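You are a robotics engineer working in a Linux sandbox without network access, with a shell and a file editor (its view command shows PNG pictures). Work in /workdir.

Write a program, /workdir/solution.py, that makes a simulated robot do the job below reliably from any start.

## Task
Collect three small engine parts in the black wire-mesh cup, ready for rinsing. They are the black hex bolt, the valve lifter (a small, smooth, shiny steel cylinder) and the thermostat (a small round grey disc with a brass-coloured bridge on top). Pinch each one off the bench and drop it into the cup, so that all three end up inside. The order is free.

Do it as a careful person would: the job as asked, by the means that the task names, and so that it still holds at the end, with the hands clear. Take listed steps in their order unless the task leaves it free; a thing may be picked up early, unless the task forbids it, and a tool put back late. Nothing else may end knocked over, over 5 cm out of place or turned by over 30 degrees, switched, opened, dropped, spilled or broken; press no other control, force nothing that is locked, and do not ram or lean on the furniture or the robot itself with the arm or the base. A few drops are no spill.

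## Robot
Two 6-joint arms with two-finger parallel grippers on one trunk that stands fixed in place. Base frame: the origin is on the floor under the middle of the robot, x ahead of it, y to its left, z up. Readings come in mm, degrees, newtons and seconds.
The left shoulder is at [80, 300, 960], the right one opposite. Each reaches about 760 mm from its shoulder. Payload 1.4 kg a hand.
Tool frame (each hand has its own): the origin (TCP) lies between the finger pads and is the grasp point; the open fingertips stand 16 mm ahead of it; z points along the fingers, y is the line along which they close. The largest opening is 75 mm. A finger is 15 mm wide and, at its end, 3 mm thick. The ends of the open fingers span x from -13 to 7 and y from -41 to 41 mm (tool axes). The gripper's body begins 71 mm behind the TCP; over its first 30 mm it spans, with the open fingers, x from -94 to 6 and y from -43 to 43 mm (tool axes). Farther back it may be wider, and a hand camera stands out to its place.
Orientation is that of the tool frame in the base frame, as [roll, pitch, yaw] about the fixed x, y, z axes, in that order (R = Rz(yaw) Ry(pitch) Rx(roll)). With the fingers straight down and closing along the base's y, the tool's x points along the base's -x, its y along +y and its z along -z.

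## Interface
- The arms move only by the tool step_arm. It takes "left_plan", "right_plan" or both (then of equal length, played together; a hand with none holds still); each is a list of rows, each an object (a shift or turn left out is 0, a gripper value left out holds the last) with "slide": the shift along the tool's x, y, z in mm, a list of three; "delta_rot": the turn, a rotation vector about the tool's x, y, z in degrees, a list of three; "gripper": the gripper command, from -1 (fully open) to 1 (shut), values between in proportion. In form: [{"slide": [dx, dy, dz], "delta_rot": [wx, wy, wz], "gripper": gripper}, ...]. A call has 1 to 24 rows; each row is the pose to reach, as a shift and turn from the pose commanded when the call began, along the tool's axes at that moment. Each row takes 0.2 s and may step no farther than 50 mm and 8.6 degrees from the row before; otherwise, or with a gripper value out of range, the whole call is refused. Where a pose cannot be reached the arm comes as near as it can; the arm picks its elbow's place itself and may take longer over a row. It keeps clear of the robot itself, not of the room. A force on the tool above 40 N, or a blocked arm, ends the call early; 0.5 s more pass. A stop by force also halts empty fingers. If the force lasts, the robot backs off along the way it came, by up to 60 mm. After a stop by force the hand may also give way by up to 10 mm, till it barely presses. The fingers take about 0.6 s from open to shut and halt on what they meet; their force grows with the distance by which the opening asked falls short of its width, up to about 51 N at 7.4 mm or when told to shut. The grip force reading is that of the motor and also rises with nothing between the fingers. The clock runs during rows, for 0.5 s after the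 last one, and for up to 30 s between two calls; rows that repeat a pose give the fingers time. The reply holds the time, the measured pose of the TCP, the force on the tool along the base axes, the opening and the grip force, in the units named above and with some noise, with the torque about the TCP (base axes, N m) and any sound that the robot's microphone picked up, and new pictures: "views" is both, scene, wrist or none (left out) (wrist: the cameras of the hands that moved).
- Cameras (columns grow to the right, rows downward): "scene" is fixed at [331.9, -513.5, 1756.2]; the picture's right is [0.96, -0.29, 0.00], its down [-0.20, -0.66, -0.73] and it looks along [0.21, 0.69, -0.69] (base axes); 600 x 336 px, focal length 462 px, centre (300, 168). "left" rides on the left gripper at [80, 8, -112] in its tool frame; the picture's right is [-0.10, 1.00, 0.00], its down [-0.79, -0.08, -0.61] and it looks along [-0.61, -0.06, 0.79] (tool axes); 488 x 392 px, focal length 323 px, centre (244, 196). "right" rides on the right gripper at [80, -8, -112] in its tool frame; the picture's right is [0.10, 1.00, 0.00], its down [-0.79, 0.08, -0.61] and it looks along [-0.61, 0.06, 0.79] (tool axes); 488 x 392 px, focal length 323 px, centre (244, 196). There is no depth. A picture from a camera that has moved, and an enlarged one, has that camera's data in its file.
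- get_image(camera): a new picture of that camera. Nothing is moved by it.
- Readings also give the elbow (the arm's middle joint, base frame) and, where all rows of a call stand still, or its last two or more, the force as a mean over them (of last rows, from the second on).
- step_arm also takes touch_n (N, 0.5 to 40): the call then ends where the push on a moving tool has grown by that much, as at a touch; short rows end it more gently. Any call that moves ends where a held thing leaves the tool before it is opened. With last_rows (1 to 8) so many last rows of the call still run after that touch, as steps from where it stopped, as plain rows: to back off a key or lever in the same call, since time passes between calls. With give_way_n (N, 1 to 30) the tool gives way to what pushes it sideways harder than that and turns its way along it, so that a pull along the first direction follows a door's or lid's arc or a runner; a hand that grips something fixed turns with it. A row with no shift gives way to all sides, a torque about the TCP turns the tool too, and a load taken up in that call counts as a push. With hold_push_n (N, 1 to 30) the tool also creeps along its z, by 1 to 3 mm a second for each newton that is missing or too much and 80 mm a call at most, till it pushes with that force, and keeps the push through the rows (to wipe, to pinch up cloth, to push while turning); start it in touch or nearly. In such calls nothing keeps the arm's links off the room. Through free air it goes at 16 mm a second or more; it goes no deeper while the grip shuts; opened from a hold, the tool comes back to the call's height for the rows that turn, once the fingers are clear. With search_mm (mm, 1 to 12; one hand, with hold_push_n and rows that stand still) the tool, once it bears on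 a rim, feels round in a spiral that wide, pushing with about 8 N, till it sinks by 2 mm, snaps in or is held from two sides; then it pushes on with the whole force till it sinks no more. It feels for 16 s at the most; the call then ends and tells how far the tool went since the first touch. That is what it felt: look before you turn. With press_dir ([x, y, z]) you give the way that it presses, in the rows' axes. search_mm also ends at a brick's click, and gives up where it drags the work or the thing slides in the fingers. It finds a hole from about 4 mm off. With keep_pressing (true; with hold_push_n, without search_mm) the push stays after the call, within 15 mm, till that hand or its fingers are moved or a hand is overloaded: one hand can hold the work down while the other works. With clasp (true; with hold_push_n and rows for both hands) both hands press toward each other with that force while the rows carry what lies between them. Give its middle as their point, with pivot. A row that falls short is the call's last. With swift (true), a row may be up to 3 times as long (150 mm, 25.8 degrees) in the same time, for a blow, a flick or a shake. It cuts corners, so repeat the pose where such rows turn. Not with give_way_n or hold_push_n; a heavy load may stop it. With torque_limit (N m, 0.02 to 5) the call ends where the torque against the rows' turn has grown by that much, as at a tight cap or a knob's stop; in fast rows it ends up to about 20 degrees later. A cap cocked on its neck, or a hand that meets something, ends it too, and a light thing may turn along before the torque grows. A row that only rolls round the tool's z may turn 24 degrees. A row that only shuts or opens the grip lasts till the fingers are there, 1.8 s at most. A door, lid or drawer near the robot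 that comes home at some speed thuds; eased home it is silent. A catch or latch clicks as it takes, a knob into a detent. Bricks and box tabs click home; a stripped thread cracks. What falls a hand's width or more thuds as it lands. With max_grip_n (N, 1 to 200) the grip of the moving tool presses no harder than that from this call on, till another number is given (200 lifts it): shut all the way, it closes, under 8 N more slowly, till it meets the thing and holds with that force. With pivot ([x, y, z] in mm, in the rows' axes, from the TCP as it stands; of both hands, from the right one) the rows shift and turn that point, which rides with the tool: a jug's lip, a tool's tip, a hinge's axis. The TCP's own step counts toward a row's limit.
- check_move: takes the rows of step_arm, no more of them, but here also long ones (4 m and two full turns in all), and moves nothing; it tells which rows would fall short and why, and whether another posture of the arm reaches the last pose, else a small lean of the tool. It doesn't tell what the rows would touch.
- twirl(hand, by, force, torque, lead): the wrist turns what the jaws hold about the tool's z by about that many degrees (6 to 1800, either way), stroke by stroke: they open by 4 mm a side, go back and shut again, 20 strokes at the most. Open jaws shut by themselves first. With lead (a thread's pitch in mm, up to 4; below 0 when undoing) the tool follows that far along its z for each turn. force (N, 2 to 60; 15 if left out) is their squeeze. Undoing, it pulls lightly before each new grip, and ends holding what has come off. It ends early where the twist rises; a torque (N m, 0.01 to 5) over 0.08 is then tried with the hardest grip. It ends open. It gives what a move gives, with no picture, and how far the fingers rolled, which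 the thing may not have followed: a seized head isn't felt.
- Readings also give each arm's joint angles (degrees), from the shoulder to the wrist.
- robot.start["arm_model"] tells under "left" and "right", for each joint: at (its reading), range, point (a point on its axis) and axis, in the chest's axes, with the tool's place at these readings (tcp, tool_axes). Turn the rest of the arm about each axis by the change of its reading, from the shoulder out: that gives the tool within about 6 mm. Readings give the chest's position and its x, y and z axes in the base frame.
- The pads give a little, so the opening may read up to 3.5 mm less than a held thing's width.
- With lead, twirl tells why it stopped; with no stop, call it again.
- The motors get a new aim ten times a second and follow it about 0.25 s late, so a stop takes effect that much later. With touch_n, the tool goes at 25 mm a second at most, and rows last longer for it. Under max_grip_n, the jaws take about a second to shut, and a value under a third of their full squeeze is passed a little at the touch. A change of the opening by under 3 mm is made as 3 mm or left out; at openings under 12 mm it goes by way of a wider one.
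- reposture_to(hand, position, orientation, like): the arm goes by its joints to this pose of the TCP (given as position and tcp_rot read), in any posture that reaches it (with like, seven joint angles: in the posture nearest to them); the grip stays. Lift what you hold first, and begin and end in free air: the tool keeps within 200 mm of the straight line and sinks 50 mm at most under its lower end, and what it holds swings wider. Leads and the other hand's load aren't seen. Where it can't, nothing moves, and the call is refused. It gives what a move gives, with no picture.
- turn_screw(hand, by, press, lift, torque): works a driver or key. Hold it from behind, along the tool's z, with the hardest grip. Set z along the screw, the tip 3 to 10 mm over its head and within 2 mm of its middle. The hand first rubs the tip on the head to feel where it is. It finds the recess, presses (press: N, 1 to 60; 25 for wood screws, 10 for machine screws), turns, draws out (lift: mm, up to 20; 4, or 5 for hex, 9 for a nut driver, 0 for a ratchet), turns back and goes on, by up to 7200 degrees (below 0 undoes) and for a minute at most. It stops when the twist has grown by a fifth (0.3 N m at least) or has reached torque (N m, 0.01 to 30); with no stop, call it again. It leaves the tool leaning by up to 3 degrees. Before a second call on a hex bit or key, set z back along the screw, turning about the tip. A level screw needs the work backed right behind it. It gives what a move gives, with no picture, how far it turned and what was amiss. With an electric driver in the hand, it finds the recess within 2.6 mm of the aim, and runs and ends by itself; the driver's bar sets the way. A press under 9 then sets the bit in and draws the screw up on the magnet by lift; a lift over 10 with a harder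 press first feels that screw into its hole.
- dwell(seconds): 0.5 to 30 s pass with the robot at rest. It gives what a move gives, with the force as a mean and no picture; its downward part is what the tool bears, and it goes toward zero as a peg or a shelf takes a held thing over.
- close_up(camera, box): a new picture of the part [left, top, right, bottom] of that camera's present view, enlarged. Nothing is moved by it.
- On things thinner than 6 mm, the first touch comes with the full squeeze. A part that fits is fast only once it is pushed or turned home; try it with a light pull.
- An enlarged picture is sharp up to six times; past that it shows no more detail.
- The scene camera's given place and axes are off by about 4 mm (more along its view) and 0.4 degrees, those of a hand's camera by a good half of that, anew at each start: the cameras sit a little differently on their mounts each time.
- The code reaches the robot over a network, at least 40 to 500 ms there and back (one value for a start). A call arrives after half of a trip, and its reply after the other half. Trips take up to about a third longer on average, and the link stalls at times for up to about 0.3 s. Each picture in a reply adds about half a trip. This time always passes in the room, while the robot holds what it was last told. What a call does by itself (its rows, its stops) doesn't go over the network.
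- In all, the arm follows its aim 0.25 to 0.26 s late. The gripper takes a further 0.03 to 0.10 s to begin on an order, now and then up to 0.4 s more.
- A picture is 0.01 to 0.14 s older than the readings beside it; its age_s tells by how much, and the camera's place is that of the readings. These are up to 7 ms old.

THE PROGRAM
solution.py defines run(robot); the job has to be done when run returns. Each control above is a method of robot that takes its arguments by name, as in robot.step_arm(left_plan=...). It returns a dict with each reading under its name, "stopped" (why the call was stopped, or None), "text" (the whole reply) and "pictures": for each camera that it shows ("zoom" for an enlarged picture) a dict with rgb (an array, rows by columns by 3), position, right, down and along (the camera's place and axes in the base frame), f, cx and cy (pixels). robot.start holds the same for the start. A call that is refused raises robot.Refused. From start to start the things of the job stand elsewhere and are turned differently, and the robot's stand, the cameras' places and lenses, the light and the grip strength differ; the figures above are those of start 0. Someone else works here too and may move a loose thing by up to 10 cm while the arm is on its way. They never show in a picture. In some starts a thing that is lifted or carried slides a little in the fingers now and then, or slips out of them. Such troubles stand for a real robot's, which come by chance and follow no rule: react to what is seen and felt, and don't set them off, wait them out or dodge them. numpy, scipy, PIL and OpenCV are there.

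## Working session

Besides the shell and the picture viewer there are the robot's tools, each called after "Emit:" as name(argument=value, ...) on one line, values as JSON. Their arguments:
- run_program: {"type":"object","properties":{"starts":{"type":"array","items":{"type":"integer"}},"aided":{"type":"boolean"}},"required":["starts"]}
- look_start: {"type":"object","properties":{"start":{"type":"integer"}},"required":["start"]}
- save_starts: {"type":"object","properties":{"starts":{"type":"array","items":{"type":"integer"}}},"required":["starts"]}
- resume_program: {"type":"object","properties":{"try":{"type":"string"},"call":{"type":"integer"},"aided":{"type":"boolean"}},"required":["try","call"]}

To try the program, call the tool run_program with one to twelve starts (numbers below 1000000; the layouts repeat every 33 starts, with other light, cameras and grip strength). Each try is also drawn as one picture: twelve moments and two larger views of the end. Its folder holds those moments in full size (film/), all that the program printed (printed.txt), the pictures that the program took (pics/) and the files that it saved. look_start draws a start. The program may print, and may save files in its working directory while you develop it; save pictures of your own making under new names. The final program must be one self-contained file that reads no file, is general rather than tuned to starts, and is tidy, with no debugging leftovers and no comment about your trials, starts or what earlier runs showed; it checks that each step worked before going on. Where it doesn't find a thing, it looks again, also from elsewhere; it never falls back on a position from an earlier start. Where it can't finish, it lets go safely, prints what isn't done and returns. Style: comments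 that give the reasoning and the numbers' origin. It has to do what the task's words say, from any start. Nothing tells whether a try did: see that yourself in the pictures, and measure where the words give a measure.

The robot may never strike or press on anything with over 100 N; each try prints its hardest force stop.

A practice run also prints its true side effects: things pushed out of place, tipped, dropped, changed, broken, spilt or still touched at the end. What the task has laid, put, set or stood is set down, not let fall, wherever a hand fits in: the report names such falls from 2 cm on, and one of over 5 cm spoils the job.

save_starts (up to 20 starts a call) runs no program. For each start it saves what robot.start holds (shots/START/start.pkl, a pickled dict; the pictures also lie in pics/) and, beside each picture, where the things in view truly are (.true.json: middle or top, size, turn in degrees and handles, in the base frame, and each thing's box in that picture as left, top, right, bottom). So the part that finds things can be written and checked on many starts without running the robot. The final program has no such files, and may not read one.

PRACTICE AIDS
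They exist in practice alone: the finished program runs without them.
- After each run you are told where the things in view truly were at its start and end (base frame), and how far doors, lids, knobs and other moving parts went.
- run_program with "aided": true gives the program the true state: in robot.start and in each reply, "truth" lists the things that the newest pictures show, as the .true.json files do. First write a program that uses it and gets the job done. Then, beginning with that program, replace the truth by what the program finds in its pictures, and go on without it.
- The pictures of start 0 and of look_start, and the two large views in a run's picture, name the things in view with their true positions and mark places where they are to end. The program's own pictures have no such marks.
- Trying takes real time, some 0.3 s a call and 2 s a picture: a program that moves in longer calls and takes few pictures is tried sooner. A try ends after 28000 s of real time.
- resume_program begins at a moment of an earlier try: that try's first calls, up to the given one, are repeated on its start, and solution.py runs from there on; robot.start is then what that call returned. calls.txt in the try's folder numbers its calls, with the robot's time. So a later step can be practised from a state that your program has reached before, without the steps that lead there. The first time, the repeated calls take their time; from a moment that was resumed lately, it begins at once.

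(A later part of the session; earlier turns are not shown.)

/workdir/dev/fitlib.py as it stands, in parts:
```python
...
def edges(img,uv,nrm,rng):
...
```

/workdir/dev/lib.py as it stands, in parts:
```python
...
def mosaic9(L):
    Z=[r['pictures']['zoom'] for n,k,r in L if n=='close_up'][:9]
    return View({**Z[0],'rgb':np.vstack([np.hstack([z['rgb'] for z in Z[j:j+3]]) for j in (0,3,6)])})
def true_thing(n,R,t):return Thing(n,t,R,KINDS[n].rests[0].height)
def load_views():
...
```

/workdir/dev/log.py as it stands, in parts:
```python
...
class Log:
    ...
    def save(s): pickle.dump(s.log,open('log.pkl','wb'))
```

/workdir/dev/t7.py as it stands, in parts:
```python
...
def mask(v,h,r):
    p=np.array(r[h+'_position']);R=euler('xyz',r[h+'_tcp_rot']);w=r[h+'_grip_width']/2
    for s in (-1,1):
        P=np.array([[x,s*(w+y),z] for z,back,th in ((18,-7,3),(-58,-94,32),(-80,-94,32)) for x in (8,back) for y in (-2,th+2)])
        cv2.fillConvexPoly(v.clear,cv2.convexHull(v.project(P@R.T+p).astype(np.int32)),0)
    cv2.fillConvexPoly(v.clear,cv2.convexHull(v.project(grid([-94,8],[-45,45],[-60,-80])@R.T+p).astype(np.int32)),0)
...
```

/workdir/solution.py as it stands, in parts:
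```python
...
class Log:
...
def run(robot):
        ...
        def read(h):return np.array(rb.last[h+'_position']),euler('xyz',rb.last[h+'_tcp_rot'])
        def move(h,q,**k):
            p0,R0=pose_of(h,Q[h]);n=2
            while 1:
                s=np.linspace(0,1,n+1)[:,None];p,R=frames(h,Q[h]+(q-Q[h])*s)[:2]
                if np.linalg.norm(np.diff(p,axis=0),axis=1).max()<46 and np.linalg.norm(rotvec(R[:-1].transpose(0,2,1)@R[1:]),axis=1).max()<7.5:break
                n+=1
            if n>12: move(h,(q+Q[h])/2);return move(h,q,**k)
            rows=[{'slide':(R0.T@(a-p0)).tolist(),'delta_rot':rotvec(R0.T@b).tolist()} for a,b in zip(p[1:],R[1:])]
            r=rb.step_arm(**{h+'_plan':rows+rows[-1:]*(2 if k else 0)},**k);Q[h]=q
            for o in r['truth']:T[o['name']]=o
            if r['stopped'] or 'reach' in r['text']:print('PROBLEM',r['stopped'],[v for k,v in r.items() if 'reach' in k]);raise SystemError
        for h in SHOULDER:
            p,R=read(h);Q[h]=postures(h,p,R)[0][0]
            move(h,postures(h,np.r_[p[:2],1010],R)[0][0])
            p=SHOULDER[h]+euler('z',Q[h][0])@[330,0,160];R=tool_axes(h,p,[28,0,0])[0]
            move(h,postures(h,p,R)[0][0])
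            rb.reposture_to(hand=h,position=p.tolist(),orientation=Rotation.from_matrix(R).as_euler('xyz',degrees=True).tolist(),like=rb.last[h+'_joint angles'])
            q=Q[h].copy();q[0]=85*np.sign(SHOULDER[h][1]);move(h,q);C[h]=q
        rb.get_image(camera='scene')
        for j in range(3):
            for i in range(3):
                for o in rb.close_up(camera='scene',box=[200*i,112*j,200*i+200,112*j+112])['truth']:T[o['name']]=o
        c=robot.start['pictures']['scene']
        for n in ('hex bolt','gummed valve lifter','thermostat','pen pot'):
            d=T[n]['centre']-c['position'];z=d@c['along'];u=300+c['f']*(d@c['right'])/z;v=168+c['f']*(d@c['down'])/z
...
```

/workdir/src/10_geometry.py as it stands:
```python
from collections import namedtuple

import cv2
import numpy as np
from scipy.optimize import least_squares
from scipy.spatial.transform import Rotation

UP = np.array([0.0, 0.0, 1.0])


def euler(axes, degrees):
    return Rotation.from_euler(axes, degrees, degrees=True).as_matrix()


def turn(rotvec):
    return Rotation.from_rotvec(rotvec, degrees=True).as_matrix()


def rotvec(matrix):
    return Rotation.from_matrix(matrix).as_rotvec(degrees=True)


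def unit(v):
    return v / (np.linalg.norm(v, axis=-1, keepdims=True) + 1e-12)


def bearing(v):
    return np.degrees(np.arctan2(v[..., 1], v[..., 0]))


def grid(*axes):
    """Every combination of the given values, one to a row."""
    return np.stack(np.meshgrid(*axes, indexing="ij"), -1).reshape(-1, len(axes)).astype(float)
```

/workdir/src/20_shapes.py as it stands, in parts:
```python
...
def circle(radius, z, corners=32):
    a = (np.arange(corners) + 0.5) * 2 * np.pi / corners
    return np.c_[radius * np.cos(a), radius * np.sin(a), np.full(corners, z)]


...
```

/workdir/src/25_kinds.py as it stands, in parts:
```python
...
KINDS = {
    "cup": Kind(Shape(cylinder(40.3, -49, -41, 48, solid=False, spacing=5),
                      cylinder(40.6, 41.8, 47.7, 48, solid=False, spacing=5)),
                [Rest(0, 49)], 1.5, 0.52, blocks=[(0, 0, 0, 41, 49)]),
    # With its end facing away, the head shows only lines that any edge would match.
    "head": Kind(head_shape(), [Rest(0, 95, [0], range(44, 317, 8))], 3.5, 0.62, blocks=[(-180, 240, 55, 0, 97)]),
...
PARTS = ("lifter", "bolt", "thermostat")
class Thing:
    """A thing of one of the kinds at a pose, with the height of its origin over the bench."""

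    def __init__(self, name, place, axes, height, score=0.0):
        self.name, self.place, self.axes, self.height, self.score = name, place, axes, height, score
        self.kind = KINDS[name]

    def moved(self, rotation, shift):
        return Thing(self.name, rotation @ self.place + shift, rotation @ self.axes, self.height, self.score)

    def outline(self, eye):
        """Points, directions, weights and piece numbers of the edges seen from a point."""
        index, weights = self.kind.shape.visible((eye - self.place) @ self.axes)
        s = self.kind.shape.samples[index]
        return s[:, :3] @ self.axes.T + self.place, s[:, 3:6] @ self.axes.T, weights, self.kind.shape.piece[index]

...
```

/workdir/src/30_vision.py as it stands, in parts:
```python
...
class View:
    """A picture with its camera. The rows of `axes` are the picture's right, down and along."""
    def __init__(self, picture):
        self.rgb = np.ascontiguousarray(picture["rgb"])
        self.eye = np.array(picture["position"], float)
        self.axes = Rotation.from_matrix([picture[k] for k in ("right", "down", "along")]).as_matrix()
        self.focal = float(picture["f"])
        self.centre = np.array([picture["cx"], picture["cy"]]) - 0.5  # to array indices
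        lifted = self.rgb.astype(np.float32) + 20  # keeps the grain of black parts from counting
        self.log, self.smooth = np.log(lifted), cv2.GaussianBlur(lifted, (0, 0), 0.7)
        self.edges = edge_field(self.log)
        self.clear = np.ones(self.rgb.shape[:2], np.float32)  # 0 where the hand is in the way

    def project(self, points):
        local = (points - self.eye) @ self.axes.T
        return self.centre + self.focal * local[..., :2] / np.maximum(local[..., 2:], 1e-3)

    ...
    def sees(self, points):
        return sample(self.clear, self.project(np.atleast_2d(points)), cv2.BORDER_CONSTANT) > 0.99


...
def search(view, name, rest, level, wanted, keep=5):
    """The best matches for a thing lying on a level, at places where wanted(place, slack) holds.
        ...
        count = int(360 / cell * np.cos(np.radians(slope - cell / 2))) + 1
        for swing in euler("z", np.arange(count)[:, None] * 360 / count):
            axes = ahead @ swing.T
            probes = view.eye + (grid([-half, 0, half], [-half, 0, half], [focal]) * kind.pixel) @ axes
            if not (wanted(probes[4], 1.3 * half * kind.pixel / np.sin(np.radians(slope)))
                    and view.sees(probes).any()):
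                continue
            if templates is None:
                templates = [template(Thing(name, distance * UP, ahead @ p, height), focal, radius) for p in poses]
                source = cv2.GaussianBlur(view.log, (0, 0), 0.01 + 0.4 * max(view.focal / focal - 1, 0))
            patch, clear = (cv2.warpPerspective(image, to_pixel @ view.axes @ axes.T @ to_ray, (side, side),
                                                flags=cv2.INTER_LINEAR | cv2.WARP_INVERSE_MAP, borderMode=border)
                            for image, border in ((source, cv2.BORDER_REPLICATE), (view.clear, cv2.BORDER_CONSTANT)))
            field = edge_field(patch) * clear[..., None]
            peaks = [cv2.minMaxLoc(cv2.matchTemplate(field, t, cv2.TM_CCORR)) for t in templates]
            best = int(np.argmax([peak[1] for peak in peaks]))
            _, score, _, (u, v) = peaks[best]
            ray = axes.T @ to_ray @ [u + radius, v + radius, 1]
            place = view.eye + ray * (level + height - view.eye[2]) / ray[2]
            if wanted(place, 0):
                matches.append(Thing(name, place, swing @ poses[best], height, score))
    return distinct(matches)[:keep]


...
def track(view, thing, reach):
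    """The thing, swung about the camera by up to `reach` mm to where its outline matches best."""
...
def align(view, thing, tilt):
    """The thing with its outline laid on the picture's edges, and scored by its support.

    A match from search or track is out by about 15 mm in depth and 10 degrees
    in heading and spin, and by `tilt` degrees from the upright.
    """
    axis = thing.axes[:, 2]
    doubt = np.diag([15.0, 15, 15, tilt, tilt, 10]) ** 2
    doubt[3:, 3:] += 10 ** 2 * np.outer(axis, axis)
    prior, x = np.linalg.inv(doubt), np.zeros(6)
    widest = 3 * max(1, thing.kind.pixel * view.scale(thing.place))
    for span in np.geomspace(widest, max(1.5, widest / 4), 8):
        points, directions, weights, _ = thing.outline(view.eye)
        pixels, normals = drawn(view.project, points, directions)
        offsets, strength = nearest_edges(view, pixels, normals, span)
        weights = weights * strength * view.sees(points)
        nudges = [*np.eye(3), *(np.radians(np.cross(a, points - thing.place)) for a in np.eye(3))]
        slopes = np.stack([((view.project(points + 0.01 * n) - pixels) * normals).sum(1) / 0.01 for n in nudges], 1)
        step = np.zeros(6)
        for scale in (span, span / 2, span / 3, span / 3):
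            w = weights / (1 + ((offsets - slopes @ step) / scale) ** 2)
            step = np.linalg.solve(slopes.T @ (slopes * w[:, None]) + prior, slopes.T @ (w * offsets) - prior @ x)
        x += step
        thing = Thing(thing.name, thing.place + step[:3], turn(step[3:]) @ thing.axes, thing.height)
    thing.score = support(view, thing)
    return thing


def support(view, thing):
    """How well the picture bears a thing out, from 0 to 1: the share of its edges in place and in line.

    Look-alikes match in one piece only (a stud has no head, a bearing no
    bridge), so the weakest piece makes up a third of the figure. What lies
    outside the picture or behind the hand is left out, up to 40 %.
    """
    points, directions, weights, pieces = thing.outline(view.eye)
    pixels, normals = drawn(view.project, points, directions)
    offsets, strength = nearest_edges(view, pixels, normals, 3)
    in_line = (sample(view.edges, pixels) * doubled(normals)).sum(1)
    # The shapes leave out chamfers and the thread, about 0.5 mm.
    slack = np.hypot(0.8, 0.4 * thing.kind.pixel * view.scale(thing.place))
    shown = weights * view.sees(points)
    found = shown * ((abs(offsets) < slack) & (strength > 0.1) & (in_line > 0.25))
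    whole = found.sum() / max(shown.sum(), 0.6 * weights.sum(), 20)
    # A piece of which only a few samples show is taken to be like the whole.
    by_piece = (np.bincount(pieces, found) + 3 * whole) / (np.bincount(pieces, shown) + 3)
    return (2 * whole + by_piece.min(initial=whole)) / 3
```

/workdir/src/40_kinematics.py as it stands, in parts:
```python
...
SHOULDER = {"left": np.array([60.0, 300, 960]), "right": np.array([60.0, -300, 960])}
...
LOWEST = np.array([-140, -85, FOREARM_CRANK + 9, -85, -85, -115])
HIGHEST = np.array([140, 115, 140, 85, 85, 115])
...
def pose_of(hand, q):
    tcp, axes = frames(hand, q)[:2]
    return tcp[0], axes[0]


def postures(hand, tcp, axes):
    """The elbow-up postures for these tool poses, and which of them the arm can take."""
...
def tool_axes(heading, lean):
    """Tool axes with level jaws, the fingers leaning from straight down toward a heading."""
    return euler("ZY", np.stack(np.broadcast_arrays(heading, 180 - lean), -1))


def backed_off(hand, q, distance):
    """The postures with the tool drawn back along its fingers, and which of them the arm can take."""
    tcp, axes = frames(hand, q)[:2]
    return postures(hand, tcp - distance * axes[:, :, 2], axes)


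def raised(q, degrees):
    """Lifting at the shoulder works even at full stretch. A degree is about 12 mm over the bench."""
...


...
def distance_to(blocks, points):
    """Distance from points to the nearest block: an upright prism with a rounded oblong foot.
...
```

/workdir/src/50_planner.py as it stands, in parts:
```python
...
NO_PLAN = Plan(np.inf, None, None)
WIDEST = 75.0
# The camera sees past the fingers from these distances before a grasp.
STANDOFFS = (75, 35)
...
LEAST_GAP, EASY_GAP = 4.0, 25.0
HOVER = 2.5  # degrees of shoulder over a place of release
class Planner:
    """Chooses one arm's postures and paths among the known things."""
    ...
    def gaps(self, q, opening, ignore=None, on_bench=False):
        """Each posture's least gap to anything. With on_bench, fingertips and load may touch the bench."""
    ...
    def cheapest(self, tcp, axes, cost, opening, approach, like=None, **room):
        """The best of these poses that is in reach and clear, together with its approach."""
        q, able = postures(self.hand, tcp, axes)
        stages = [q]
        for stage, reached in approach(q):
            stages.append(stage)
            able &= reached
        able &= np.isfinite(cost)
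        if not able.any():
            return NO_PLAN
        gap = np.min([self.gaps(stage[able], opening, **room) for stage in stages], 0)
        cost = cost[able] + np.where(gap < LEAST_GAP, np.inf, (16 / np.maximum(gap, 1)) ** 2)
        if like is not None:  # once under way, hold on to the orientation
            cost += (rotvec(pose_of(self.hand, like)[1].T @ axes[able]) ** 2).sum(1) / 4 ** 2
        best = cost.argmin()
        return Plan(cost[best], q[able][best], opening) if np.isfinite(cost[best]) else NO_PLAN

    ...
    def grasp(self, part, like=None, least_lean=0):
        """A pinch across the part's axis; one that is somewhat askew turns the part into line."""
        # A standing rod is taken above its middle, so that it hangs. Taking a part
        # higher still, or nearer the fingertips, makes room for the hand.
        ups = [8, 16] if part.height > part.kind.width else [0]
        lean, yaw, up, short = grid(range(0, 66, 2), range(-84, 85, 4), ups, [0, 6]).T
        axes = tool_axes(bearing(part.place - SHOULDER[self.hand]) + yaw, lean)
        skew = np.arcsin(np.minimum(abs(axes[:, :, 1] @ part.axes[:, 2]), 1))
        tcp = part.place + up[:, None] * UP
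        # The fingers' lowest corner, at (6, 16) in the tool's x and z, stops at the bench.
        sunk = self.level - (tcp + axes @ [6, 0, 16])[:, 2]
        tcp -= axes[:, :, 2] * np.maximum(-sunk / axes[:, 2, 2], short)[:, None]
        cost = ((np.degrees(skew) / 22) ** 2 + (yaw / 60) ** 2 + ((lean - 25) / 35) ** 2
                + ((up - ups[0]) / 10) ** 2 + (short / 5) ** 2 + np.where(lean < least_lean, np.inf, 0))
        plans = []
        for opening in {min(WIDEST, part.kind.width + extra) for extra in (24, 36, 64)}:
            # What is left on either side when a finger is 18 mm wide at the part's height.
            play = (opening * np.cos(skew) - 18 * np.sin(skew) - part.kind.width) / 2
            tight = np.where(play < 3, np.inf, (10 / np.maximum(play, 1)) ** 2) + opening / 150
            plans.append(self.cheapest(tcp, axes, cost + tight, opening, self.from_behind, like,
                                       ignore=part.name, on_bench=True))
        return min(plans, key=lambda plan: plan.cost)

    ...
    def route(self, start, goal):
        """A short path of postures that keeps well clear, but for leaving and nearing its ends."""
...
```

```bash
cd /workdir && python3 - <<'E'
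import re
p='/workdir/src/25_kinds.py';s=open(p).read()
s=s.replace('"""A thing of one of the kinds at a pose, with the height of its origin over the bench."""','"""A thing of one of the kinds, in one of its rests, at a pose."""')
s=s.replace("def __init__(self, name, place, axes, height, score=0.0):","def __init__(self, name, rest, place, axes, score=0.0):").replace("self.name, self.place, self.axes, self.height, self.score = name, place, axes, height, score","self.name, self.rest, self.place, self.axes, self.score = name, rest, place, axes, score")
s=s.replace("Thing(self.name, rotation @ self.place + shift, rotation @ self.axes, self.height, self.score)","Thing(self.name, self.rest, rotation @ self.place + shift, rotation @ self.axes, self.score)")
s=s.replace('''    def outline(''','''    def tilt_to(self, direction, degrees):
        """Turn the thing the shortest way until its axis makes this angle with a direction."""
        excess = np.degrees(np.arccos(np.clip(self.axes[:, 2] @ direction, -1, 1))) - degrees
        self.axes = turn(excess * unit(np.cross(self.axes[:, 2], direction))) @ self.axes

    def outline(''')
open(p,'w').write(s)
p='/workdir/src/30_vision.py';s=open(p).read()
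s=s.replace("Thing(name, distance * UP, ahead @ p, height)","Thing(name, rest, distance * UP, ahead @ p)").replace("Thing(name, place, swing @ poses[best], height, score)","Thing(name, rest, place, swing @ poses[best], score)")
s=s.replace("Thing(thing.name, thing.place + step[:3], turn(step[3:]) @ thing.axes, thing.height)","Thing(thing.name, thing.rest, thing.place + step[:3], turn(step[3:]) @ thing.axes)")
s=s.replace("    thing.score = support(view, thing)\n","").replace("on the picture's edges, and scored by its support.","on the picture's edges.")
s=s.replace("def support(view, thing):","def support(view, thing, share):").replace("0.6 * weights.sum(), 20","share * weights.sum(), 20").replace("is left out, up to 40 %.","is left out, as long as `share` remains.")
s=s.replace('''    def project(''','''    def move(self, rotation, shift):
        self.eye, self.axes = rotation @ self.eye + shift, self.axes @ rotation.T

    def cover(self, points):
        corners = cv2.convexHull(np.clip(self.project(points), -3e4, 3e4).astype(np.int32))
        cv2.fillConvexPoly(self.clear, corners, 0)

    def project(''')
open(p,'w').write(s)
p='/workdir/src/50_planner.py';s=open(p).read()
s=re.sub(r'(part|cup|held)\.height',r'\1.rest.height',s);open(p,'w').write(s)
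p='/workdir/dev/lib.py';s=open(p).read()
s=s.replace("Thing(n,t,R,KINDS[n].rests[0].height)","Thing(n,KINDS[n].rests[0],t,R)");open(p,'w').write(s)
p='/workdir/src/10_geometry.py';s=open(p).read()
s=s.replace('''def bearing(''','''def into(origin, axes):
    """The motion (rotation, shift) that expresses base coordinates in the frame at this pose."""
    return axes.T, -origin @ axes


def bearing(''').replace('''def euler(''','''class Setback(Exception):
    """A step did not work. The job takes stock and goes on from what is true now."""


def euler(''');open(p,'w').write(s)
E
cat > src/45_arm.py <<'E'
# ---------------------------------------------------------- cameras and arms


class Camera:
    """A camera whose frame follows from six readings; the truth is `error` more than they say."""

    doubt = np.array([5, 5, 5, 0.4, 0.4, 0.4])  # as given for the scene camera, in mm and degrees

    def __init__(self, robot, name):
        self.robot, self.name = robot, name
        self.read = np.r_[robot.start["pictures"][name]["position"], 0, 0, 0]
        self.error = np.zeros(6)

    def frames(self, readings):
        return readings[:, :3], turn(readings[:, 3:])

    def pose(self):
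        origins, axes = self.frames((self.read + self.error)[None])
        return origins[0], axes[0]

    def covers(self):
        """Convex things that ride in front of the camera, as points in its frame."""
        return []

    def corrected(self, picture):
        view, (origins, axes) = View(picture), self.frames(self.read[None])
        view.move(*into(origins[0], axes[0]))
        for points in self.covers():
            view.cover(points)
        view.move(*self.pose()[::-1])
        return view

    def zoom(self, box):
        return self.robot.close_up(camera=self.name, box=[int(v) for v in box])["pictures"]["zoom"]

    def view(self, tiles=1):
        """The whole field, put together from tiles x tiles enlarged pictures if more detail is wanted."""
        whole = self.robot.get_image(camera=self.name)["pictures"][self.name]
        if tiles == 1:
            return self.corrected(whole)
        height, width = np.array(whole["rgb"].shape[:2]) // tiles
        pictures, pieces = [], []
        for top, left in grid(np.arange(tiles) * height, np.arange(tiles) * width).astype(int):
            pictures.append(self.zoom([left, top, left + width, top + height]))
            # Each tile is exposed by itself; steps at the seams would pass for edges.
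            wanted = whole["rgb"][top:top + height, left:left + width].mean((0, 1))
            pieces.append(pictures[-1]["rgb"] * (wanted + 1) / (pictures[-1]["rgb"].mean((0, 1)) + 1))
        rows = [np.hstack(pieces[k:k + tiles]) for k in range(0, len(pieces), tiles)]
        return self.corrected({**pictures[0], "rgb": np.vstack(rows)})


# How far each joint stays behind its command, in degrees: a little under what
# friction holds back, so that corrections close in from one side.
FRICTION = np.array([0.17, 0.62, 0.45, 0.4, 0.28, 0.28])
BRISK, GENTLE = 40, 14  # mm a row
EMPTY = 2.5  # mm; jaws that read less hold nothing


class Arm(Camera):
    """An arm, with its camera. Postures given to it are true ones, not readings."""

    doubt = np.array([0.7, 1.2, 1.2, 2, 2, 2])  # adds up to the given 2 to 6 degrees at the hand

    def __init__(self, robot, hand):
        super().__init__(robot, hand)
        self.hand, self.side = hand, np.sign(SHOULDER[hand][1])
        self.held = None  # the part in the fingers, in the tool frame
        self.note(robot.start)
        self.mount = into(*self.pose())
        self.lose_command()

    def frames(self, readings):
        return frames(self.hand, readings)[:2]

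    def posture(self):
        return self.read + self.error

    def covers(self):
        finger = np.array([[x, self.width / 2 + y, z] for z, back, thick in ((18, -7, 5), (-58, -94, 34))
                           for x in (8, back) for y in (-2, thick)])
        hand = [finger, finger * [1, -1, 1], grid([-94, 8], [-72, 72], [-58, -80])]
        return hand + ([self.held.points()] if self.held else [])

    def own_view(self):
        """What the camera can see, in the tool frame."""
        view = View(self.robot.start["pictures"][self.hand])
        view.move(*self.mount)
        for points in self.covers():
            view.cover(points)
        return view

    def note(self, reply):
        joints = np.delete(reply[self.hand + "_joint angles"], 2) - [0, 0, 0, 0, 90, 0]
        self.read = joints * [-self.side, 1, 1, 1, self.side, -self.side]
        self.width = reply[self.hand + "_grip_width"]

    def lose_command(self):
        """Rows count from the commanded pose, which no reading tells; it is near the measured one."""
        self.command, self.way, self.anchored = self.read, np.zeros(6), False

    def anchor(self):
        """Command the present pose outright, so that it is known exactly."""
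        tcp, axes = pose_of(self.hand, self.command)
        joints = self.command * [-self.side, 1, 1, 1, self.side, -self.side] + [0, 0, 0, 0, 90, 0]
        self.note(self.robot.reposture_to(
            hand=self.hand, position=tcp.tolist(), like=np.insert(joints, 2, 0).tolist(),
            orientation=Rotation.from_matrix(axes).as_euler("xyz", degrees=True).tolist()))
        self.anchored = True

    def step(self, rows):
        reply = self.robot.step_arm(**{self.hand + "_plan": rows})
        self.note(reply)
        trouble = reply["stopped"] or next((key for key in reply if "out of reach" in key), None)
        if trouble:
            self.lose_command()
            raise Setback(trouble)

    def grip(self, opening):
        self.step([{"gripper": float(1 - 2 * opening / WIDEST)}] * 2)

    def drive(self, path, pace):
        """Move through postures in straight joint lines, leading each joint by its friction and sag."""
        here, commands = self.read, [self.command]
        for goal in np.atleast_2d(path) - self.error:
            way = np.where(abs(goal - here) > 0.12, np.sign(goal - here), self.way)
            aim = goal + commands[-1] - here + (way - self.way) * FRICTION
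            commands += self.stages(commands[-1], np.clip(aim, LOWEST - 2.8, HIGHEST + 2.8), pace)
            here, self.way = goal, way
        for part in np.array_split(commands[1:], (len(commands) + 22) // 24):
            rotation, shift = into(*pose_of(self.hand, self.command))
            self.step([{"slide": (rotation @ tcp + shift).tolist(), "delta_rot": rotvec(rotation @ axes).tolist()}
                       for tcp, axes in zip(*self.frames(part))])
            self.command = part[-1]
            if self.held and self.width < EMPTY:
                raise Setback("the fingers are empty")

    def stages(self, start, goal, pace):
        """Commands after start up to goal, easing in and out, within the pace and a row's 8.6 degrees."""
        for count in itertools.count(2):
            share = np.linspace(0, 1, count + 1)[:, None]
            q = start + (goal - start) * (share - 0.06 * np.sin(2 * np.pi * share))
            tcp, axes = self.frames(q)
            if (np.linalg.norm(np.diff(tcp, axis=0), axis=1).max() < pace
                    and np.linalg.norm(rotvec(axes[:-1].transpose(0, 2, 1) @ axes[1:]), axis=1).max() < 8.2):
                return list(q[1:])

    def settle(self, q, within):
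        """Move gently to a posture, and correct what is left over `within` mm."""
        for _ in range(3):
            if np.linalg.norm(self.pose()[0] - pose_of(self.hand, q)[0]) > within or abs(q - self.posture()).max() > 2:
                self.drive(q, GENTLE)


E
cat > src/55_world.py <<'E'
# --------------------------------------------------------------------- world

USUAL_BENCH = 900.0  # a workbench's usual height: a first guess, which the pictures overrule
# Where a camera saw a thing; `eye` and `match` are in that camera's frame.
Sighting = namedtuple("Sighting", "camera read thing eye match")


class World:
    """Where the things are, how high the bench is and how the cameras err, fitted to all sightings."""

    def __init__(self, cameras):
        self.cameras, self.things, self.sightings = cameras, {}, []
        self.level = USUAL_BENCH

    def note(self, camera, view, thing, match):
        rotation, shift = into(*camera.pose())
        self.sightings.append(Sighting(camera, camera.read, thing, rotation @ view.eye + shift,
                                       match.moved(rotation, shift)))

    def landmarks(self):
        """Every thing at every place where it has been seen."""
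        return list(dict.fromkeys(s.thing for s in self.sightings))

    def adjust(self, camera, view):
        """Refit everything, and carry the camera's newest view along.

        Joint errors explain a hand's place to about 3 mm. Only sightings from
        other postures are given that slack, so the fit is tight where the hand
        is now. Bearings are good to 0.25 degrees, ranges by size to 1.2 %.
        """
        marks, seen = self.landmarks(), self.sightings
        which = [marks.index(s.thing) for s in seen]
        owner = np.array([self.cameras.index(s.camera) for s in seen])
        reads, places = np.array([s.read for s in seen]), np.array([s.match.place for s in seen])
        lines = places - [s.eye for s in seen]
        ranges, lines = np.linalg.norm(lines, axis=1, keepdims=True), unit(lines)
        fresh = np.array([s.read is camera.read for s in seen])
        across = np.hypot(np.where(fresh, 0.3, 3.5)[:, None], 0.004 * ranges)
        doubts = np.concatenate([c.doubt for c in self.cameras])
        heights = np.array([mark.rest.height for mark in marks])

        def misfit(x):
            errors, level, where = x[:18].reshape(3, 6), x[18], x[19:].reshape(-1, 3)
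            off = where[which]
            for k in np.unique(owner):
                origins, axes = self.cameras[k].frames(reads[owner == k] + errors[k])
                off[owner == k] = np.einsum("ni,nij->nj", off[owner == k] - origins, axes) - places[owner == k]
            along = lines * (off * lines).sum(1, keepdims=True)
            return np.r_[((off - along) / across + along / np.hypot(across, 0.012 * ranges)).ravel(),
                         (where[:, 2] - level - heights) / 2.5, x[:18] / doubts, (level - USUAL_BENCH) / 30]

        guess = np.concatenate([*(c.error for c in self.cameras), [self.level], *(m.place for m in marks)])
        x = least_squares(misfit, guess, loss="soft_l1", f_scale=2, x_scale="jac", ftol=1e-4, max_nfev=25).x
        view.move(*into(*camera.pose()))
        for c, error in zip(self.cameras, x[:18].reshape(3, 6)):
            c.error = error
        self.level = x[18]
        for mark, place in zip(marks, x[19:].reshape(-1, 3)):
            mark.place = place
        view.move(*camera.pose()[::-1])
        for s in itertools.compress(seen, fresh):
            s.thing.axes = camera.pose()[1] @ s.match.axes
            s.thing.tilt_to(UP, s.thing.rest.tilt)

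    def hidden(self, thing, eye):
        """Whether a thing would be inside or behind one of the others."""
        blocks = [block for other in self.things.values() if other.name != thing.name for block in other.blocks()]
        return distance_to(blocks, np.linspace(thing.place, eye, 200)).min() < 0

    def look(self, camera, tiles=1):
        """Take a view and follow the known things in it. Gives the view and those that are gone."""
        view, gone = camera.view(tiles), []
        # A hand's camera may point 8 degrees off until it has seen a few things.
        raw = isinstance(camera, Arm) and sum(s.camera is camera for s in self.sightings) < 3
        for thing in self.things.values():
            shown = view.sees(thing.outline(view.eye)[0]).sum() / max(len(thing.outline(view.eye)[0]), 1)
            if shown < (0.6 if raw else 0.25):
                continue
            reach = 12 + (0.14 if raw else 0.025) * np.linalg.norm(thing.place - view.eye)
            match = align(view, track(view, thing, reach), 3 if raw else 0.7)
            # Where a thing is expected, and wholly in view, less proof will do.
            if support(view, match, 0.25) > thing.kind.sure - (0 if raw else 0.1 * shown):
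                self.note(camera, view, thing, match)
            elif not raw and not self.hidden(thing, view.eye):
                gone.append((thing, shown))
        if self.sightings:
            self.adjust(camera, view)
        return view, [thing.name for thing, shown in gone
                      if shown < 0.8 or not self.seek(camera, view, thing.name, [thing.rest], thing.place, 130)]

    def seek(self, camera, view, name, rests, near=None, radius=None):
        """Search a view for a thing, near a place or wherever the arms can get to, and take it in."""
        def wanted(place, slack):
            if near is not None:
                return np.hypot(*(place - near)[:2]) < radius + slack
            return place[0] > 200 - slack and any(np.hypot(*(place - s)[:2]) < 860 + slack for s in SHOULDER.values())

        best, proof = None, KINDS[name].sure
        for rest in rests:
            for rough in search(view, name, rest, self.level, wanted):
                match = align(view, rough, 0.7)
                # A look-alike of another size fits only by floating off the bench.
                grounded = abs(match.place[2] - rough.place[2]) < 8 + 0.03 * (view.eye[2] - rough.place[2])
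                score = support(view, match, 0.6)
                if score > proof and grounded and not self.hidden(match, view.eye):
                    best, proof = match, score
        if best:
            self.things[name] = best
            self.note(camera, view, best, best)
            self.adjust(camera, view)
        return best


E
cat > src/60_job.py <<'E'
# ----------------------------------------------------------------------- job

TURNS = 24  # steps in all: an undisturbed job takes 8, and a setback or a relay 2 or 3 more
RELAY_COST = 6.0  # handing a part on is about as risky as a pinch that is 50 degrees askew


class Job:
    def __init__(self, robot):
        self.robot, self.scene = robot, Camera(robot, "scene")
        self.arms = [Arm(robot, "left"), Arm(robot, "right")]
        self.world = World([self.scene, *self.arms])
        self.things = self.world.things
        self.todo = list(PARTS)
        self.fallen = {}  # parts that left the fingers, with the place where they did
        self.surveyed = False

    def planner(self, arm, held=None, without=()):
        held = held or arm.held
        others = [t for t in self.things.values() if t.name not in without and not (held and held.name == t.name)]
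        return Planner(arm, others, self.world.level, held)

    def other(self, arm):
        return self.arms[arm is self.arms[0]]

    def travel(self, arm, q):
        if q is None:
            raise Setback(f"the {arm.hand} arm has no pose for its next step")
        if abs(q - arm.posture()).max() > 3:
            arm.drive(self.planner(arm).route(arm.posture(), q), BRISK)

    def lookout(self, arm, swing):
        """Drawn in and higher than anything on the bench, the camera sees it from 400 mm outward."""
        tcp = SHOULDER[arm.hand] + euler("z", swing) @ [330, 0, 165]
        return postures(arm.hand, tcp, tool_axes(swing, 29))[0][0]

    def park(self, arm):
        """Swung outward, an arm is out of the scene camera's way and the other arm's."""
        self.travel(arm, self.lookout(arm, 80 * arm.side))

    def unfold(self, arm):
        """The hands begin below the bench's edge, so they first go straight up."""
        tcp, axes = arm.pose()
        heights = np.linspace(tcp[2], max(tcp[2], USUAL_BENCH + 100), 3)[1:]
        arm.drive([postures(arm.hand, np.r_[tcp[:2], z], axes)[0][0] for z in heights], BRISK)
        arm.drive(self.lookout(arm, arm.read[0]), BRISK)
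        arm.anchor()

    def recover(self, arm):
        """After a setback: note a lost part, get out of tight spots and regain the command."""
        if arm.held and arm.width < EMPTY:
            self.fallen[arm.held.name], arm.held = arm.pose()[0], None
        q, planner = arm.posture(), self.planner(arm)
        if planner.gaps(q, arm.width)[0] < EASY_GAP:
            back, able = backed_off(arm.hand, q, 60)
            arm.drive(max([*back[able], raised(q, 4)],
                          key=lambda goal: planner.gaps(np.linspace(q, goal, 8), arm.width).sum()), GENTLE)
        if not arm.anchored:
            arm.anchor()

    # Finding things

    def missing(self):
        held = [arm.held.name for arm in self.arms if arm.held]
        return [name for name in ("cup", *self.todo) if name not in self.things and name not in held]

    def scan(self, camera, tiles):
        """Look, and search the view for all that is not known, large things first."""
        view, _ = self.world.look(camera, tiles)
        for name, kind in KINDS.items():
            if name in self.fallen:
                if self.world.seek(camera, view, name, kind.rests, self.fallen[name], 300):
                    del self.fallen[name]
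            elif name in self.missing():
                self.world.seek(camera, view, name, kind.rests[:1])
            elif not self.surveyed and name not in (*self.things, *PARTS) and "cup" in self.things:
                self.world.seek(camera, view, name, kind.rests, self.things["cup"].place, 450)

    def survey(self):
        """Find what is missing: by the scene camera, then from the hands, turning ever farther.

        The first time, each hand looks twice in any case. That tells its errors,
        and shows neighbours that the scene camera does not.
        """
        free = [arm for arm in self.arms if not arm.held]
        for arm in free:
            self.park(arm)
        self.scan(self.scene, 4)
        for turns in ((12, -12), (40, -35)):
            for arm in free:
                for aside in turns:
                    if self.missing() or not self.surveyed:
                        known = [t.place for t in self.world.landmarks() if t.name in ("cup", *PARTS)]
                        middle = np.mean(list(self.fallen.values()) or known or [[600, 0, 0]], 0)
                        self.travel(arm, self.lookout(arm, bearing(middle - SHOULDER[arm.hand]) + aside * arm.side))
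                        self.scan(arm, 2)
                self.park(arm)
            self.surveyed = "cup" in self.things
        if self.missing():
            raise Setback("not found: " + ", ".join(self.missing()))

    def confirm(self, arm, name):
        """Measure a thing with the hand's camera; it has to be where it was thought to be."""
        known = self.things[name]
        if name in self.world.look(arm)[1]:
            del self.things[name]
        if self.things.get(name) is not known:
            raise Setback(f"the {name} is not where it was")
        return known

    # Choosing

    @staticmethod
    def in_hand(part, tcp, axes):
        """A part in the tool frame after the jaws have centred it and turned it into line."""
        held = part.moved(*into(tcp, axes))
        held.place[1] = 0
        held.tilt_to(np.array([0, 1.0, 0]), 90)
        return held

    def choose(self):
        """The easiest pinch, as (arm, name, whether the other arm has to take the part on)."""
        options = []
        for name in self.todo:
            for arm in self.arms:
                part = self.things[name]
                plan = self.planner(arm).grasp(part)
                if plan.q is not None:
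                    held = self.in_hand(part, *pose_of(arm.hand, plan.q))
                    drop = self.planner(arm, held).drop(self.things["cup"])
                    # A standing rod is easily knocked over, so it rather goes first.
                    cost = plan.cost + min(drop.cost / 2, RELAY_COST) - 2 * (part.rest.height > part.kind.width)
                    options.append((cost, arm, name, drop.q is None))
        if not options:
            self.things.clear()
            self.surveyed = False
            raise Setback("no clear pinch for: " + ", ".join(self.todo))
        return min(options, key=lambda option: option[0])[1:]

    def spots(self, name):
        """Free places that both arms reach, best first. Between things that stand on it there is bench."""
        feet = np.vstack([t.points()[t.points()[:, 2] < self.world.level + 8] for t in self.world.landmarks()])
        hull = cv2.convexHull(feet[:, :2].astype(np.float32))
        spots = grid(range(300, 700, 10), range(-200, 201, 10), [self.world.level])
        inside = np.array([cv2.pointPolygonTest(hull, tuple(spot[:2]), True) for spot in spots])
        room = distance_to([b for t in self.things.values() if t.name != name for b in t.blocks()], spots)
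        reach = np.max([np.linalg.norm((spots - s)[:, :2], axis=1) for s in SHOULDER.values()], 0)
        cost = (np.maximum(reach - 540, 0) / 50) ** 2 + (90 / np.maximum(room, 1)) ** 2 + 20 / (np.abs(inside) + 10)
        return [spots[k, :2] for k in np.argsort(cost) if inside[k] > 0 and room[k] > 40 and reach[k] < 670]

    def relay(self, arm, held, lean):
        """The best way to set a part down where the other arm can pinch it."""
        taker, planner, best, tried = self.other(arm), self.planner(arm, held), NO_PLAN, []
        for spot in self.spots(held.name):
            if len(tried) == 8 or any(np.linalg.norm(spot - other) < 30 for other in tried):
                continue
            tried.append(spot)
            # A lying part has to point toward the arm that takes it.
            facing = arm if held.rest.tilt % 180 == 0 else taker
            plan = planner.set_down(spot, lean, bearing(spot - SHOULDER[facing.hand][:2]))
            if plan.cost < best.cost:
                laid = held.moved(*pose_of(arm.hand, plan.q)[::-1])
                cost = plan.cost + self.planner(taker).grasp(laid).cost + 0.2 * len(tried)
                if cost < best.cost:
                    best = plan._replace(cost=cost)
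        return best

    # Handling

    def pick(self, arm, name, hand_on):
        part, least_lean = self.things[name], 0
        plan = self.planner(arm).grasp(part)
        if hand_on:
            # A part is set down at the lean at which it was taken, and far spots need much lean.
            def cost(lean):
                grasp = self.planner(arm).grasp(part, least_lean=lean)
                if grasp.q is None:
                    return np.inf
                tcp, axes = pose_of(arm.hand, grasp.q)
                return grasp.cost + self.relay(arm, self.in_hand(part, tcp, axes), lean_of(axes) - 2).cost

            least_lean = min((30, 38, 44, 50), key=cost)
            plan = self.planner(arm).grasp(part, least_lean=least_lean)
        self.park(self.other(arm))
        for standoff in STANDOFFS:
            if plan.q is None:
                raise Setback(f"no clear pinch for the {name}")
            ready = backed_off(arm.hand, plan.q, standoff)[0][0]
            if standoff == STANDOFFS[0]:
                self.travel(arm, ready)
            else:
                arm.grip(plan.opening)
                arm.settle(backed_off(arm.hand, plan.q, STANDOFFS[0])[0][0], 4)
            arm.settle(ready, 4)
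            plan = self.planner(arm).grasp(self.confirm(arm, name), plan, least_lean)
        if plan.q is None:
            raise Setback(f"no clear pinch for the {name}")
        arm.settle(backed_off(arm.hand, plan.q, STANDOFFS[-1] / 2)[0][0], 2)
        arm.settle(plan.q, 2)
        arm.grip(0)
        if arm.width < EMPTY:
            arm.grip(plan.opening)
            self.fallen[name] = self.things.pop(name).place
            raise Setback(f"the pinch missed the {name}")
        arm.held = self.in_hand(self.things.pop(name), *arm.pose())
        arm.lean = lean_of(arm.pose()[1])
        arm.drive([raised(plan.q, 1.5), raised(backed_off(arm.hand, plan.q, STANDOFFS[0])[0][0], 1)], GENTLE)

    def drop(self, arm):
        name, vantage = arm.held.name, self.planner(arm).vantage(self.things["cup"]).q
        self.travel(arm, vantage)
        plan = self.planner(arm).drop(self.confirm(arm, "cup"))
        if plan.q is None:
            raise Setback(f"the {arm.hand} arm does not reach the cup")
        self.travel(arm, raised(plan.q, HOVER))
        arm.settle(raised(plan.q, HOVER), 6)
        arm.settle(plan.q, 4)
        better = self.planner(arm).drop(self.confirm(arm, "cup"), plan)
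        arm.settle(plan.q if better.q is None else better.q, 2.5)
        self.let_go(arm, plan.opening)
        self.todo.remove(name)
        del self.fallen[name]
        arm.drive(raised(arm.posture(), HOVER), GENTLE)
        self.travel(arm, self.planner(arm).vantage(self.things["cup"]).q)
        self.check(arm, 1, [name])

    def let_go(self, arm, opening):
        self.fallen[arm.held.name], arm.held = arm.pose()[0], None
        arm.grip(opening)

    def set_down(self, arm, plan):
        if plan.q is None:
            raise Setback(f"no place to set the {arm.held.name} down")
        ready = backed_off(arm.hand, plan.q, STANDOFFS[0])[0][0]
        self.travel(arm, ready)
        arm.settle(raised(plan.q, 1), 4)
        # Aimed 5 mm into the bench, the soft arm rests the part on it with 1 or 2 N.
        arm.drive(raised(plan.q, -0.5), GENTLE / 3)
        name = arm.held.name
        self.let_go(arm, plan.opening)
        arm.drive(ready, GENTLE)
        view, _ = self.world.look(arm)
        if self.world.seek(arm, view, name, KINDS[name].rests, self.fallen[name], 50):
            del self.fallen[name]

    def check(self, camera, tiles, names):
        """The cup has to stand, and what was dropped into it must not lie around it."""
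        view, gone = self.world.look(camera, tiles)
        strays = [name for name in names
                  if self.world.seek(camera, view, name, KINDS[name].rests, self.things["cup"].place, 220)]
        self.todo += strays
        if strays:
            raise Setback("beside the cup: " + ", ".join(strays))

    def advance(self):
        """Do the one step that the present state calls for. True when the job is done."""
        holder = next((arm for arm in self.arms if arm.held), None)
        if self.missing():
            self.survey()
        elif holder and self.planner(holder).drop(self.things["cup"]).q is not None:
            self.drop(holder)
        elif holder:
            self.set_down(holder, self.relay(holder, holder.held, holder.lean))
        elif self.todo:
            self.pick(*self.choose())
        else:
            for arm in self.arms:
                self.park(arm)
            self.check(self.scene, 4, PARTS)
            return True
        return False


def run(robot):
    job, upset = Job(robot), False
    for arm in job.arms:
        job.unfold(arm)
    for _ in range(TURNS):
        try:
            if upset:
                for arm in job.arms:
                    job.recover(arm)
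            upset = False
            if job.advance():
                print("Done: the three parts are in the cup.")
                return
        except (Setback, robot.Refused) as trouble:
            print("Setback:", trouble)
            upset = True
    print("Not in the cup:", ", ".join(job.todo))
E
sed -i '1s/^/import itertools\n/' src/10_geometry.py
python3 - <<'E'
p='/workdir/src/50_planner.py';s=open(p).read()
s=s.replace("pose_of(self.hand, like)[1]","pose_of(self.hand, like.q)[1]").replace("WIDEST = 75.0\n","")
s=s.replace("for opening in {min(WIDEST, part.kind.width + extra) for extra in (24, 36, 64)}:","for opening in [like.opening] if like else {min(WIDEST, part.kind.width + more) for more in (24, 36, 64)}:")
s=s.replace("sunk = self.level - (tcp","sunk = part.place[2] - part.rest.height - (tcp")
open(p,'w').write(s)
p='/workdir/src/45_arm.py';s=open(p).read()
s=s.replace("EMPTY = 2.5  # mm; jaws that read less hold nothing","WIDEST, EMPTY = 75.0, 2.5  # mm; jaws that read less than EMPTY hold nothing");open(p,'w').write(s)
E
cat > dev/hook.py <<'E'


# ---- development hooks
import pickle, time, traceback
np.set_printoptions(precision=1, suppress=True, linewidth=200)
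_run = run
def run(robot):
    rb = Log(robot); out = open('trace.txt', 'w'); cnt = [0]
    def tr(*a): print('%5.1f #%d' % (rb.last['t'], len(rb.log) - 1), *a, file=out, flush=True)
    def wrap(cls, name, before=None, after=None):
        f = getattr(cls, name)
        def g(self, *a, **k):
            if before: before(self, *a, **k)
            try: r = f(self, *a, **k)
            except Setback as e: tr('SETBACK in', name, e); raise
            if after: after(self, r, *a, **k)
            return r
        setattr(cls, name, g)
    global support
    sup = support; S = []
    def support(view, thing, share):
        s = sup(view, thing, share); S.append((thing, s, share)); return s
    def draw(w, view, cam):
        k = 1 if view.rgb.shape[1] > 700 else 2
        im = cv2.resize(np.clip(view.rgb, 0, 255).astype(np.uint8)[..., ::-1], None, fx=k, fy=k)
        for t in w.things.values():
            for u in (view.project(t.outline(view.eye)[0]).clip(-9999, 9999) + .5) * k: cv2.circle(im, (int(u[0]), int(u[1])), 1, (0, 255, 0), -1)
        cv2.imwrite('v%02d_%s.jpg' % (cnt[0], cam.name), im)
    def looked(w, r, cam, *a, **k):
        tr('look', cnt[0], cam.name, ' '.join('%s %.2f' % (t.name[:4], s) for t, s, sh in S if sh < .5), 'gone', r[1], 'lvl %.1f' % w.level, 'err', cam.error); S.clear(); draw(w, r[0], cam)
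    def prelook(w, *a, **k): cnt[0] += 1; S.clear()
    def sought(w, r, cam, view, name, *a, **k):
        L = sorted([x for x in S if x[2] > .5], key=lambda x: -x[1])[:3]; S[:] = [x for x in S if x[2] < .5]
        tr('  seek', name, 'FOUND' if r else 'no', r.place if r else '', r.rest.tilt if r else '', ' '.join('%.2f@%d,%d/%d' % (s, *t.place[:2], t.rest.tilt) for t, s, _ in L), 'cpu %.0f' % time.process_time())
        if r: draw(w, view, cam)
    wrap(World, 'look', prelook, looked); wrap(World, 'seek', None, sought)
    wrap(Job, 'confirm', None, lambda j, r, *a, **k: tr('  confirmed', r.name, r.place))
    wrap(Job, 'pick', lambda j, arm, n, *a: tr('PICK', arm.hand, n, *a))
    for n in ('drop', 'set_down', 'survey', 'recover'): wrap(Job, n, lambda j, *a, n=n, **k: tr(n.upper()))
    def drove(arm, r, path, pace):
        q = np.atleast_2d(path)[-1]; p, R = pose_of(arm.hand, q)
        tr('    drive', arm.hand[0], len(np.atleast_2d(path)), 'to', p.round(), 'L%.0f' % lean_of(R), 'off', arm.pose()[0] - p, 'dq', arm.posture() - q, 'w', arm.width)
    wrap(Arm, 'drive', None, drove)
    wrap(Arm, 'grip', None, lambda arm, r, o: tr('  grip', o, '->', arm.width, arm.pose()[0], rb.last.get('heard', '')))
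    try: _run(rb)
    except Exception: tr(traceback.format_exc()); print(traceback.format_exc()[-700:])
    finally:
        tr('end cpu %.0f' % time.process_time()); rb.save()
E
cat > dev/build.sh <<'E'
cd /workdir
if [ "$1" = final ]; then cat src/*.py > solution.py; else cat src/*.py dev/log.py dev/hook.py > solution.py; fi
python3 -c "import solution"
E
python3 - <<'E'
p='/workdir/src/40_kinematics.py';s=open(p).read()
s=s.replace('''def backed_off(''','''def lean_of(axes):
    return np.degrees(np.arccos(np.clip(-axes[2, 2], -1, 1)))


def backed_off(''');open(p,'w').write(s)
E
sed -i 's/self.scan(self.scene, 4)/self.scan(self.scene, 3)/; s/self.check(self.scene, 4/self.check(self.scene, 3/' src/60_job.py; sh dev/build.sh; python3 -m pyflakes solution.py 2>/dev/null | head
```

```text
(no output)
```

Emit:
run_program(starts=[0,9,12], aided=true)

```text
start 0: the program ran to its end; ended at 178 s after 130 calls; force stops 0; side effects: none; picture: runs/007_start0/film.png
truly, at the start (base frame, mm): hex bolt middle [531.0, 124.0, 911.0], turned -103.0 degrees; pen pot middle [787.0, 211.0, 950.0], turned -115.0 degrees; gummed valve lifter middle [636.0, 163.0, 925.0], turned -22.0 degrees; thermostat middle [525.0, -40.0, 912.0], turned 1.0 degrees; timing gear middle [527.0, 341.0, 913.0], turned -90.0 degrees; ball bearing middle [516.0, 548.0, 910.0], turned -88.0 degrees; twin-cam head middle [706.0, 559.0, 996.0], turned -90.0 degrees; water pump middle [722.0, -1.0, 948.0], turned -87.0 degrees
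truly, at the end (base frame, mm): hex bolt middle [809.0, 196.0, 959.0], turned -60.0 degrees; pen pot middle [788.0, 214.0, 950.0], turned -117.0 degrees; gummed valve lifter middle [801.0, 203.0, 916.0], turned 139.0 degrees; thermostat middle [782.0, 219.0, 929.0], turned 105.0 degrees
Done: the three parts are in the cup.

start 9: the program ran to its end; ended at 55 s after 37 calls; force stops 0; side effects: none; picture: runs/007_start9/film.png
truly, at the start (base frame, mm): hex bolt middle [639.0, 19.0, 912.0], turned 145.0 degrees; pen pot middle [718.0, 158.0, 951.0], turned -44.0 degrees; gummed valve lifter middle [544.0, 79.0, 926.0], turned 109.0 degrees; thermostat middle [621.0, -198.0, 913.0], turned 123.0 degrees; timing gear middle [565.0, 266.0, 914.0], turned -92.0 degrees; ball bearing middle [562.0, 474.0, 911.0], turned -91.0 degrees; twin-cam head middle [752.0, 477.0, 997.0], turned -92.0 degrees; oil filter middle [555.0, 687.0, 952.0], turned -86.0 degrees; water pump middle [786.0, -126.0, 949.0], turned -90.0 degrees
truly, at the end (base frame, mm): hex bolt middle [639.0, 19.0, 912.0], turned 145.0 degrees; pen pot middle [718.0, 158.0, 951.0], turned -44.0 degrees; gummed valve lifter middle [544.0, 79.0, 926.0], turned 109.0 degrees; thermostat middle [621.0, -198.0, 913.0], turned 123.0 degrees
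 ~^^^^^^^^^^^^^^^
  File "solution.py", line 926, in look
    match = align(view, track(view, thing, reach), 3 if raw else 0.7)
                        ~~~~~^^^^^^^^^^^^^^^^^^^^
  File "solution.py", line 354, in track
    field = sample(edge_field(log) * clear[..., None], (pixels + 0.5) * shrink - 0.5 + shifts[:, None],
                   cv2.BORDER_CONSTANT)
  File "solution.py", line 258, in sample
    values = cv2.remap(image, maps, None, cv2.INTER_LINEAR, borderMode=border)
cv2.error: OpenCV(4.12.0) /io/opencv/modules/imgproc/src/imgwarp.cpp:1713: error: (-215:Assertion failed) dst.cols < SHRT_MAX && dst.rows < SHRT_MAX && src.cols < SHRT_MAX && src.rows < SHRT_MAX in function 'remap'

start 12: the program ran to its end; ended at 59 s after 37 calls; force stops 0; side effects: none; picture: runs/007_start12/film.png
truly, at the start (base frame, mm): hex bolt middle [529.0, 51.0, 910.0], turned -99.0 degrees; pen pot middle [677.0, 94.0, 949.0], turned 165.0 degrees; gummed valve lifter middle [498.0, 138.0, 924.0], turned -166.0 degrees; thermostat middle [524.0, -56.0, 911.0], turned 132.0 degrees; timing gear middle [571.0, 254.0, 912.0], turned -99.0 degrees; ball bearing middle [594.0, 460.0, 909.0], turned -98.0 degrees; rocker arm middle [653.0, -356.0, 911.0], turned -6.0 degrees; twin-cam head middle [783.0, 440.0, 995.0], turned -99.0 degrees; oil filter middle [613.0, 673.0, 950.0], turned -93.0 degrees
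truly, at the end (base frame, mm): hex bolt middle [529.0, 51.0, 910.0], turned -99.0 degrees; pen pot middle [677.0, 94.0, 949.0], turned 165.0 degrees; gummed valve lifter middle [498.0, 138.0, 924.0], turned -166.0 degrees; thermostat middle [524.0, -56.0, 911.0], turned 132.0 degrees; rocker arm middle [653.0, -356.0, 911.0], turned -6.0 degrees; water pump middle [708.0, -117.0, 947.0], turned -96.0 degrees
 ~^^^^^^^^^^^^^^^
  File "solution.py", line 926, in look
    match = align(view, track(view, thing, reach), 3 if raw else 0.7)
                        ~~~~~^^^^^^^^^^^^^^^^^^^^
  File "solution.py", line 354, in track
    field = sample(edge_field(log) * clear[..., None], (pixels + 0.5) * shrink - 0.5 + shifts[:, None],
                   cv2.BORDER_CONSTANT)
  File "solution.py", line 258, in sample
    values = cv2.remap(image, maps, None, cv2.INTER_LINEAR, borderMode=border)
cv2.error: OpenCV(4.12.0) /io/opencv/modules/imgproc/src/imgwarp.cpp:1713: error: (-215:Assertion failed) dst.cols < SHRT_MAX && dst.rows < SHRT_MAX && src.cols < SHRT_MAX && src.rows < SHRT_MAX in function 'remap'
```

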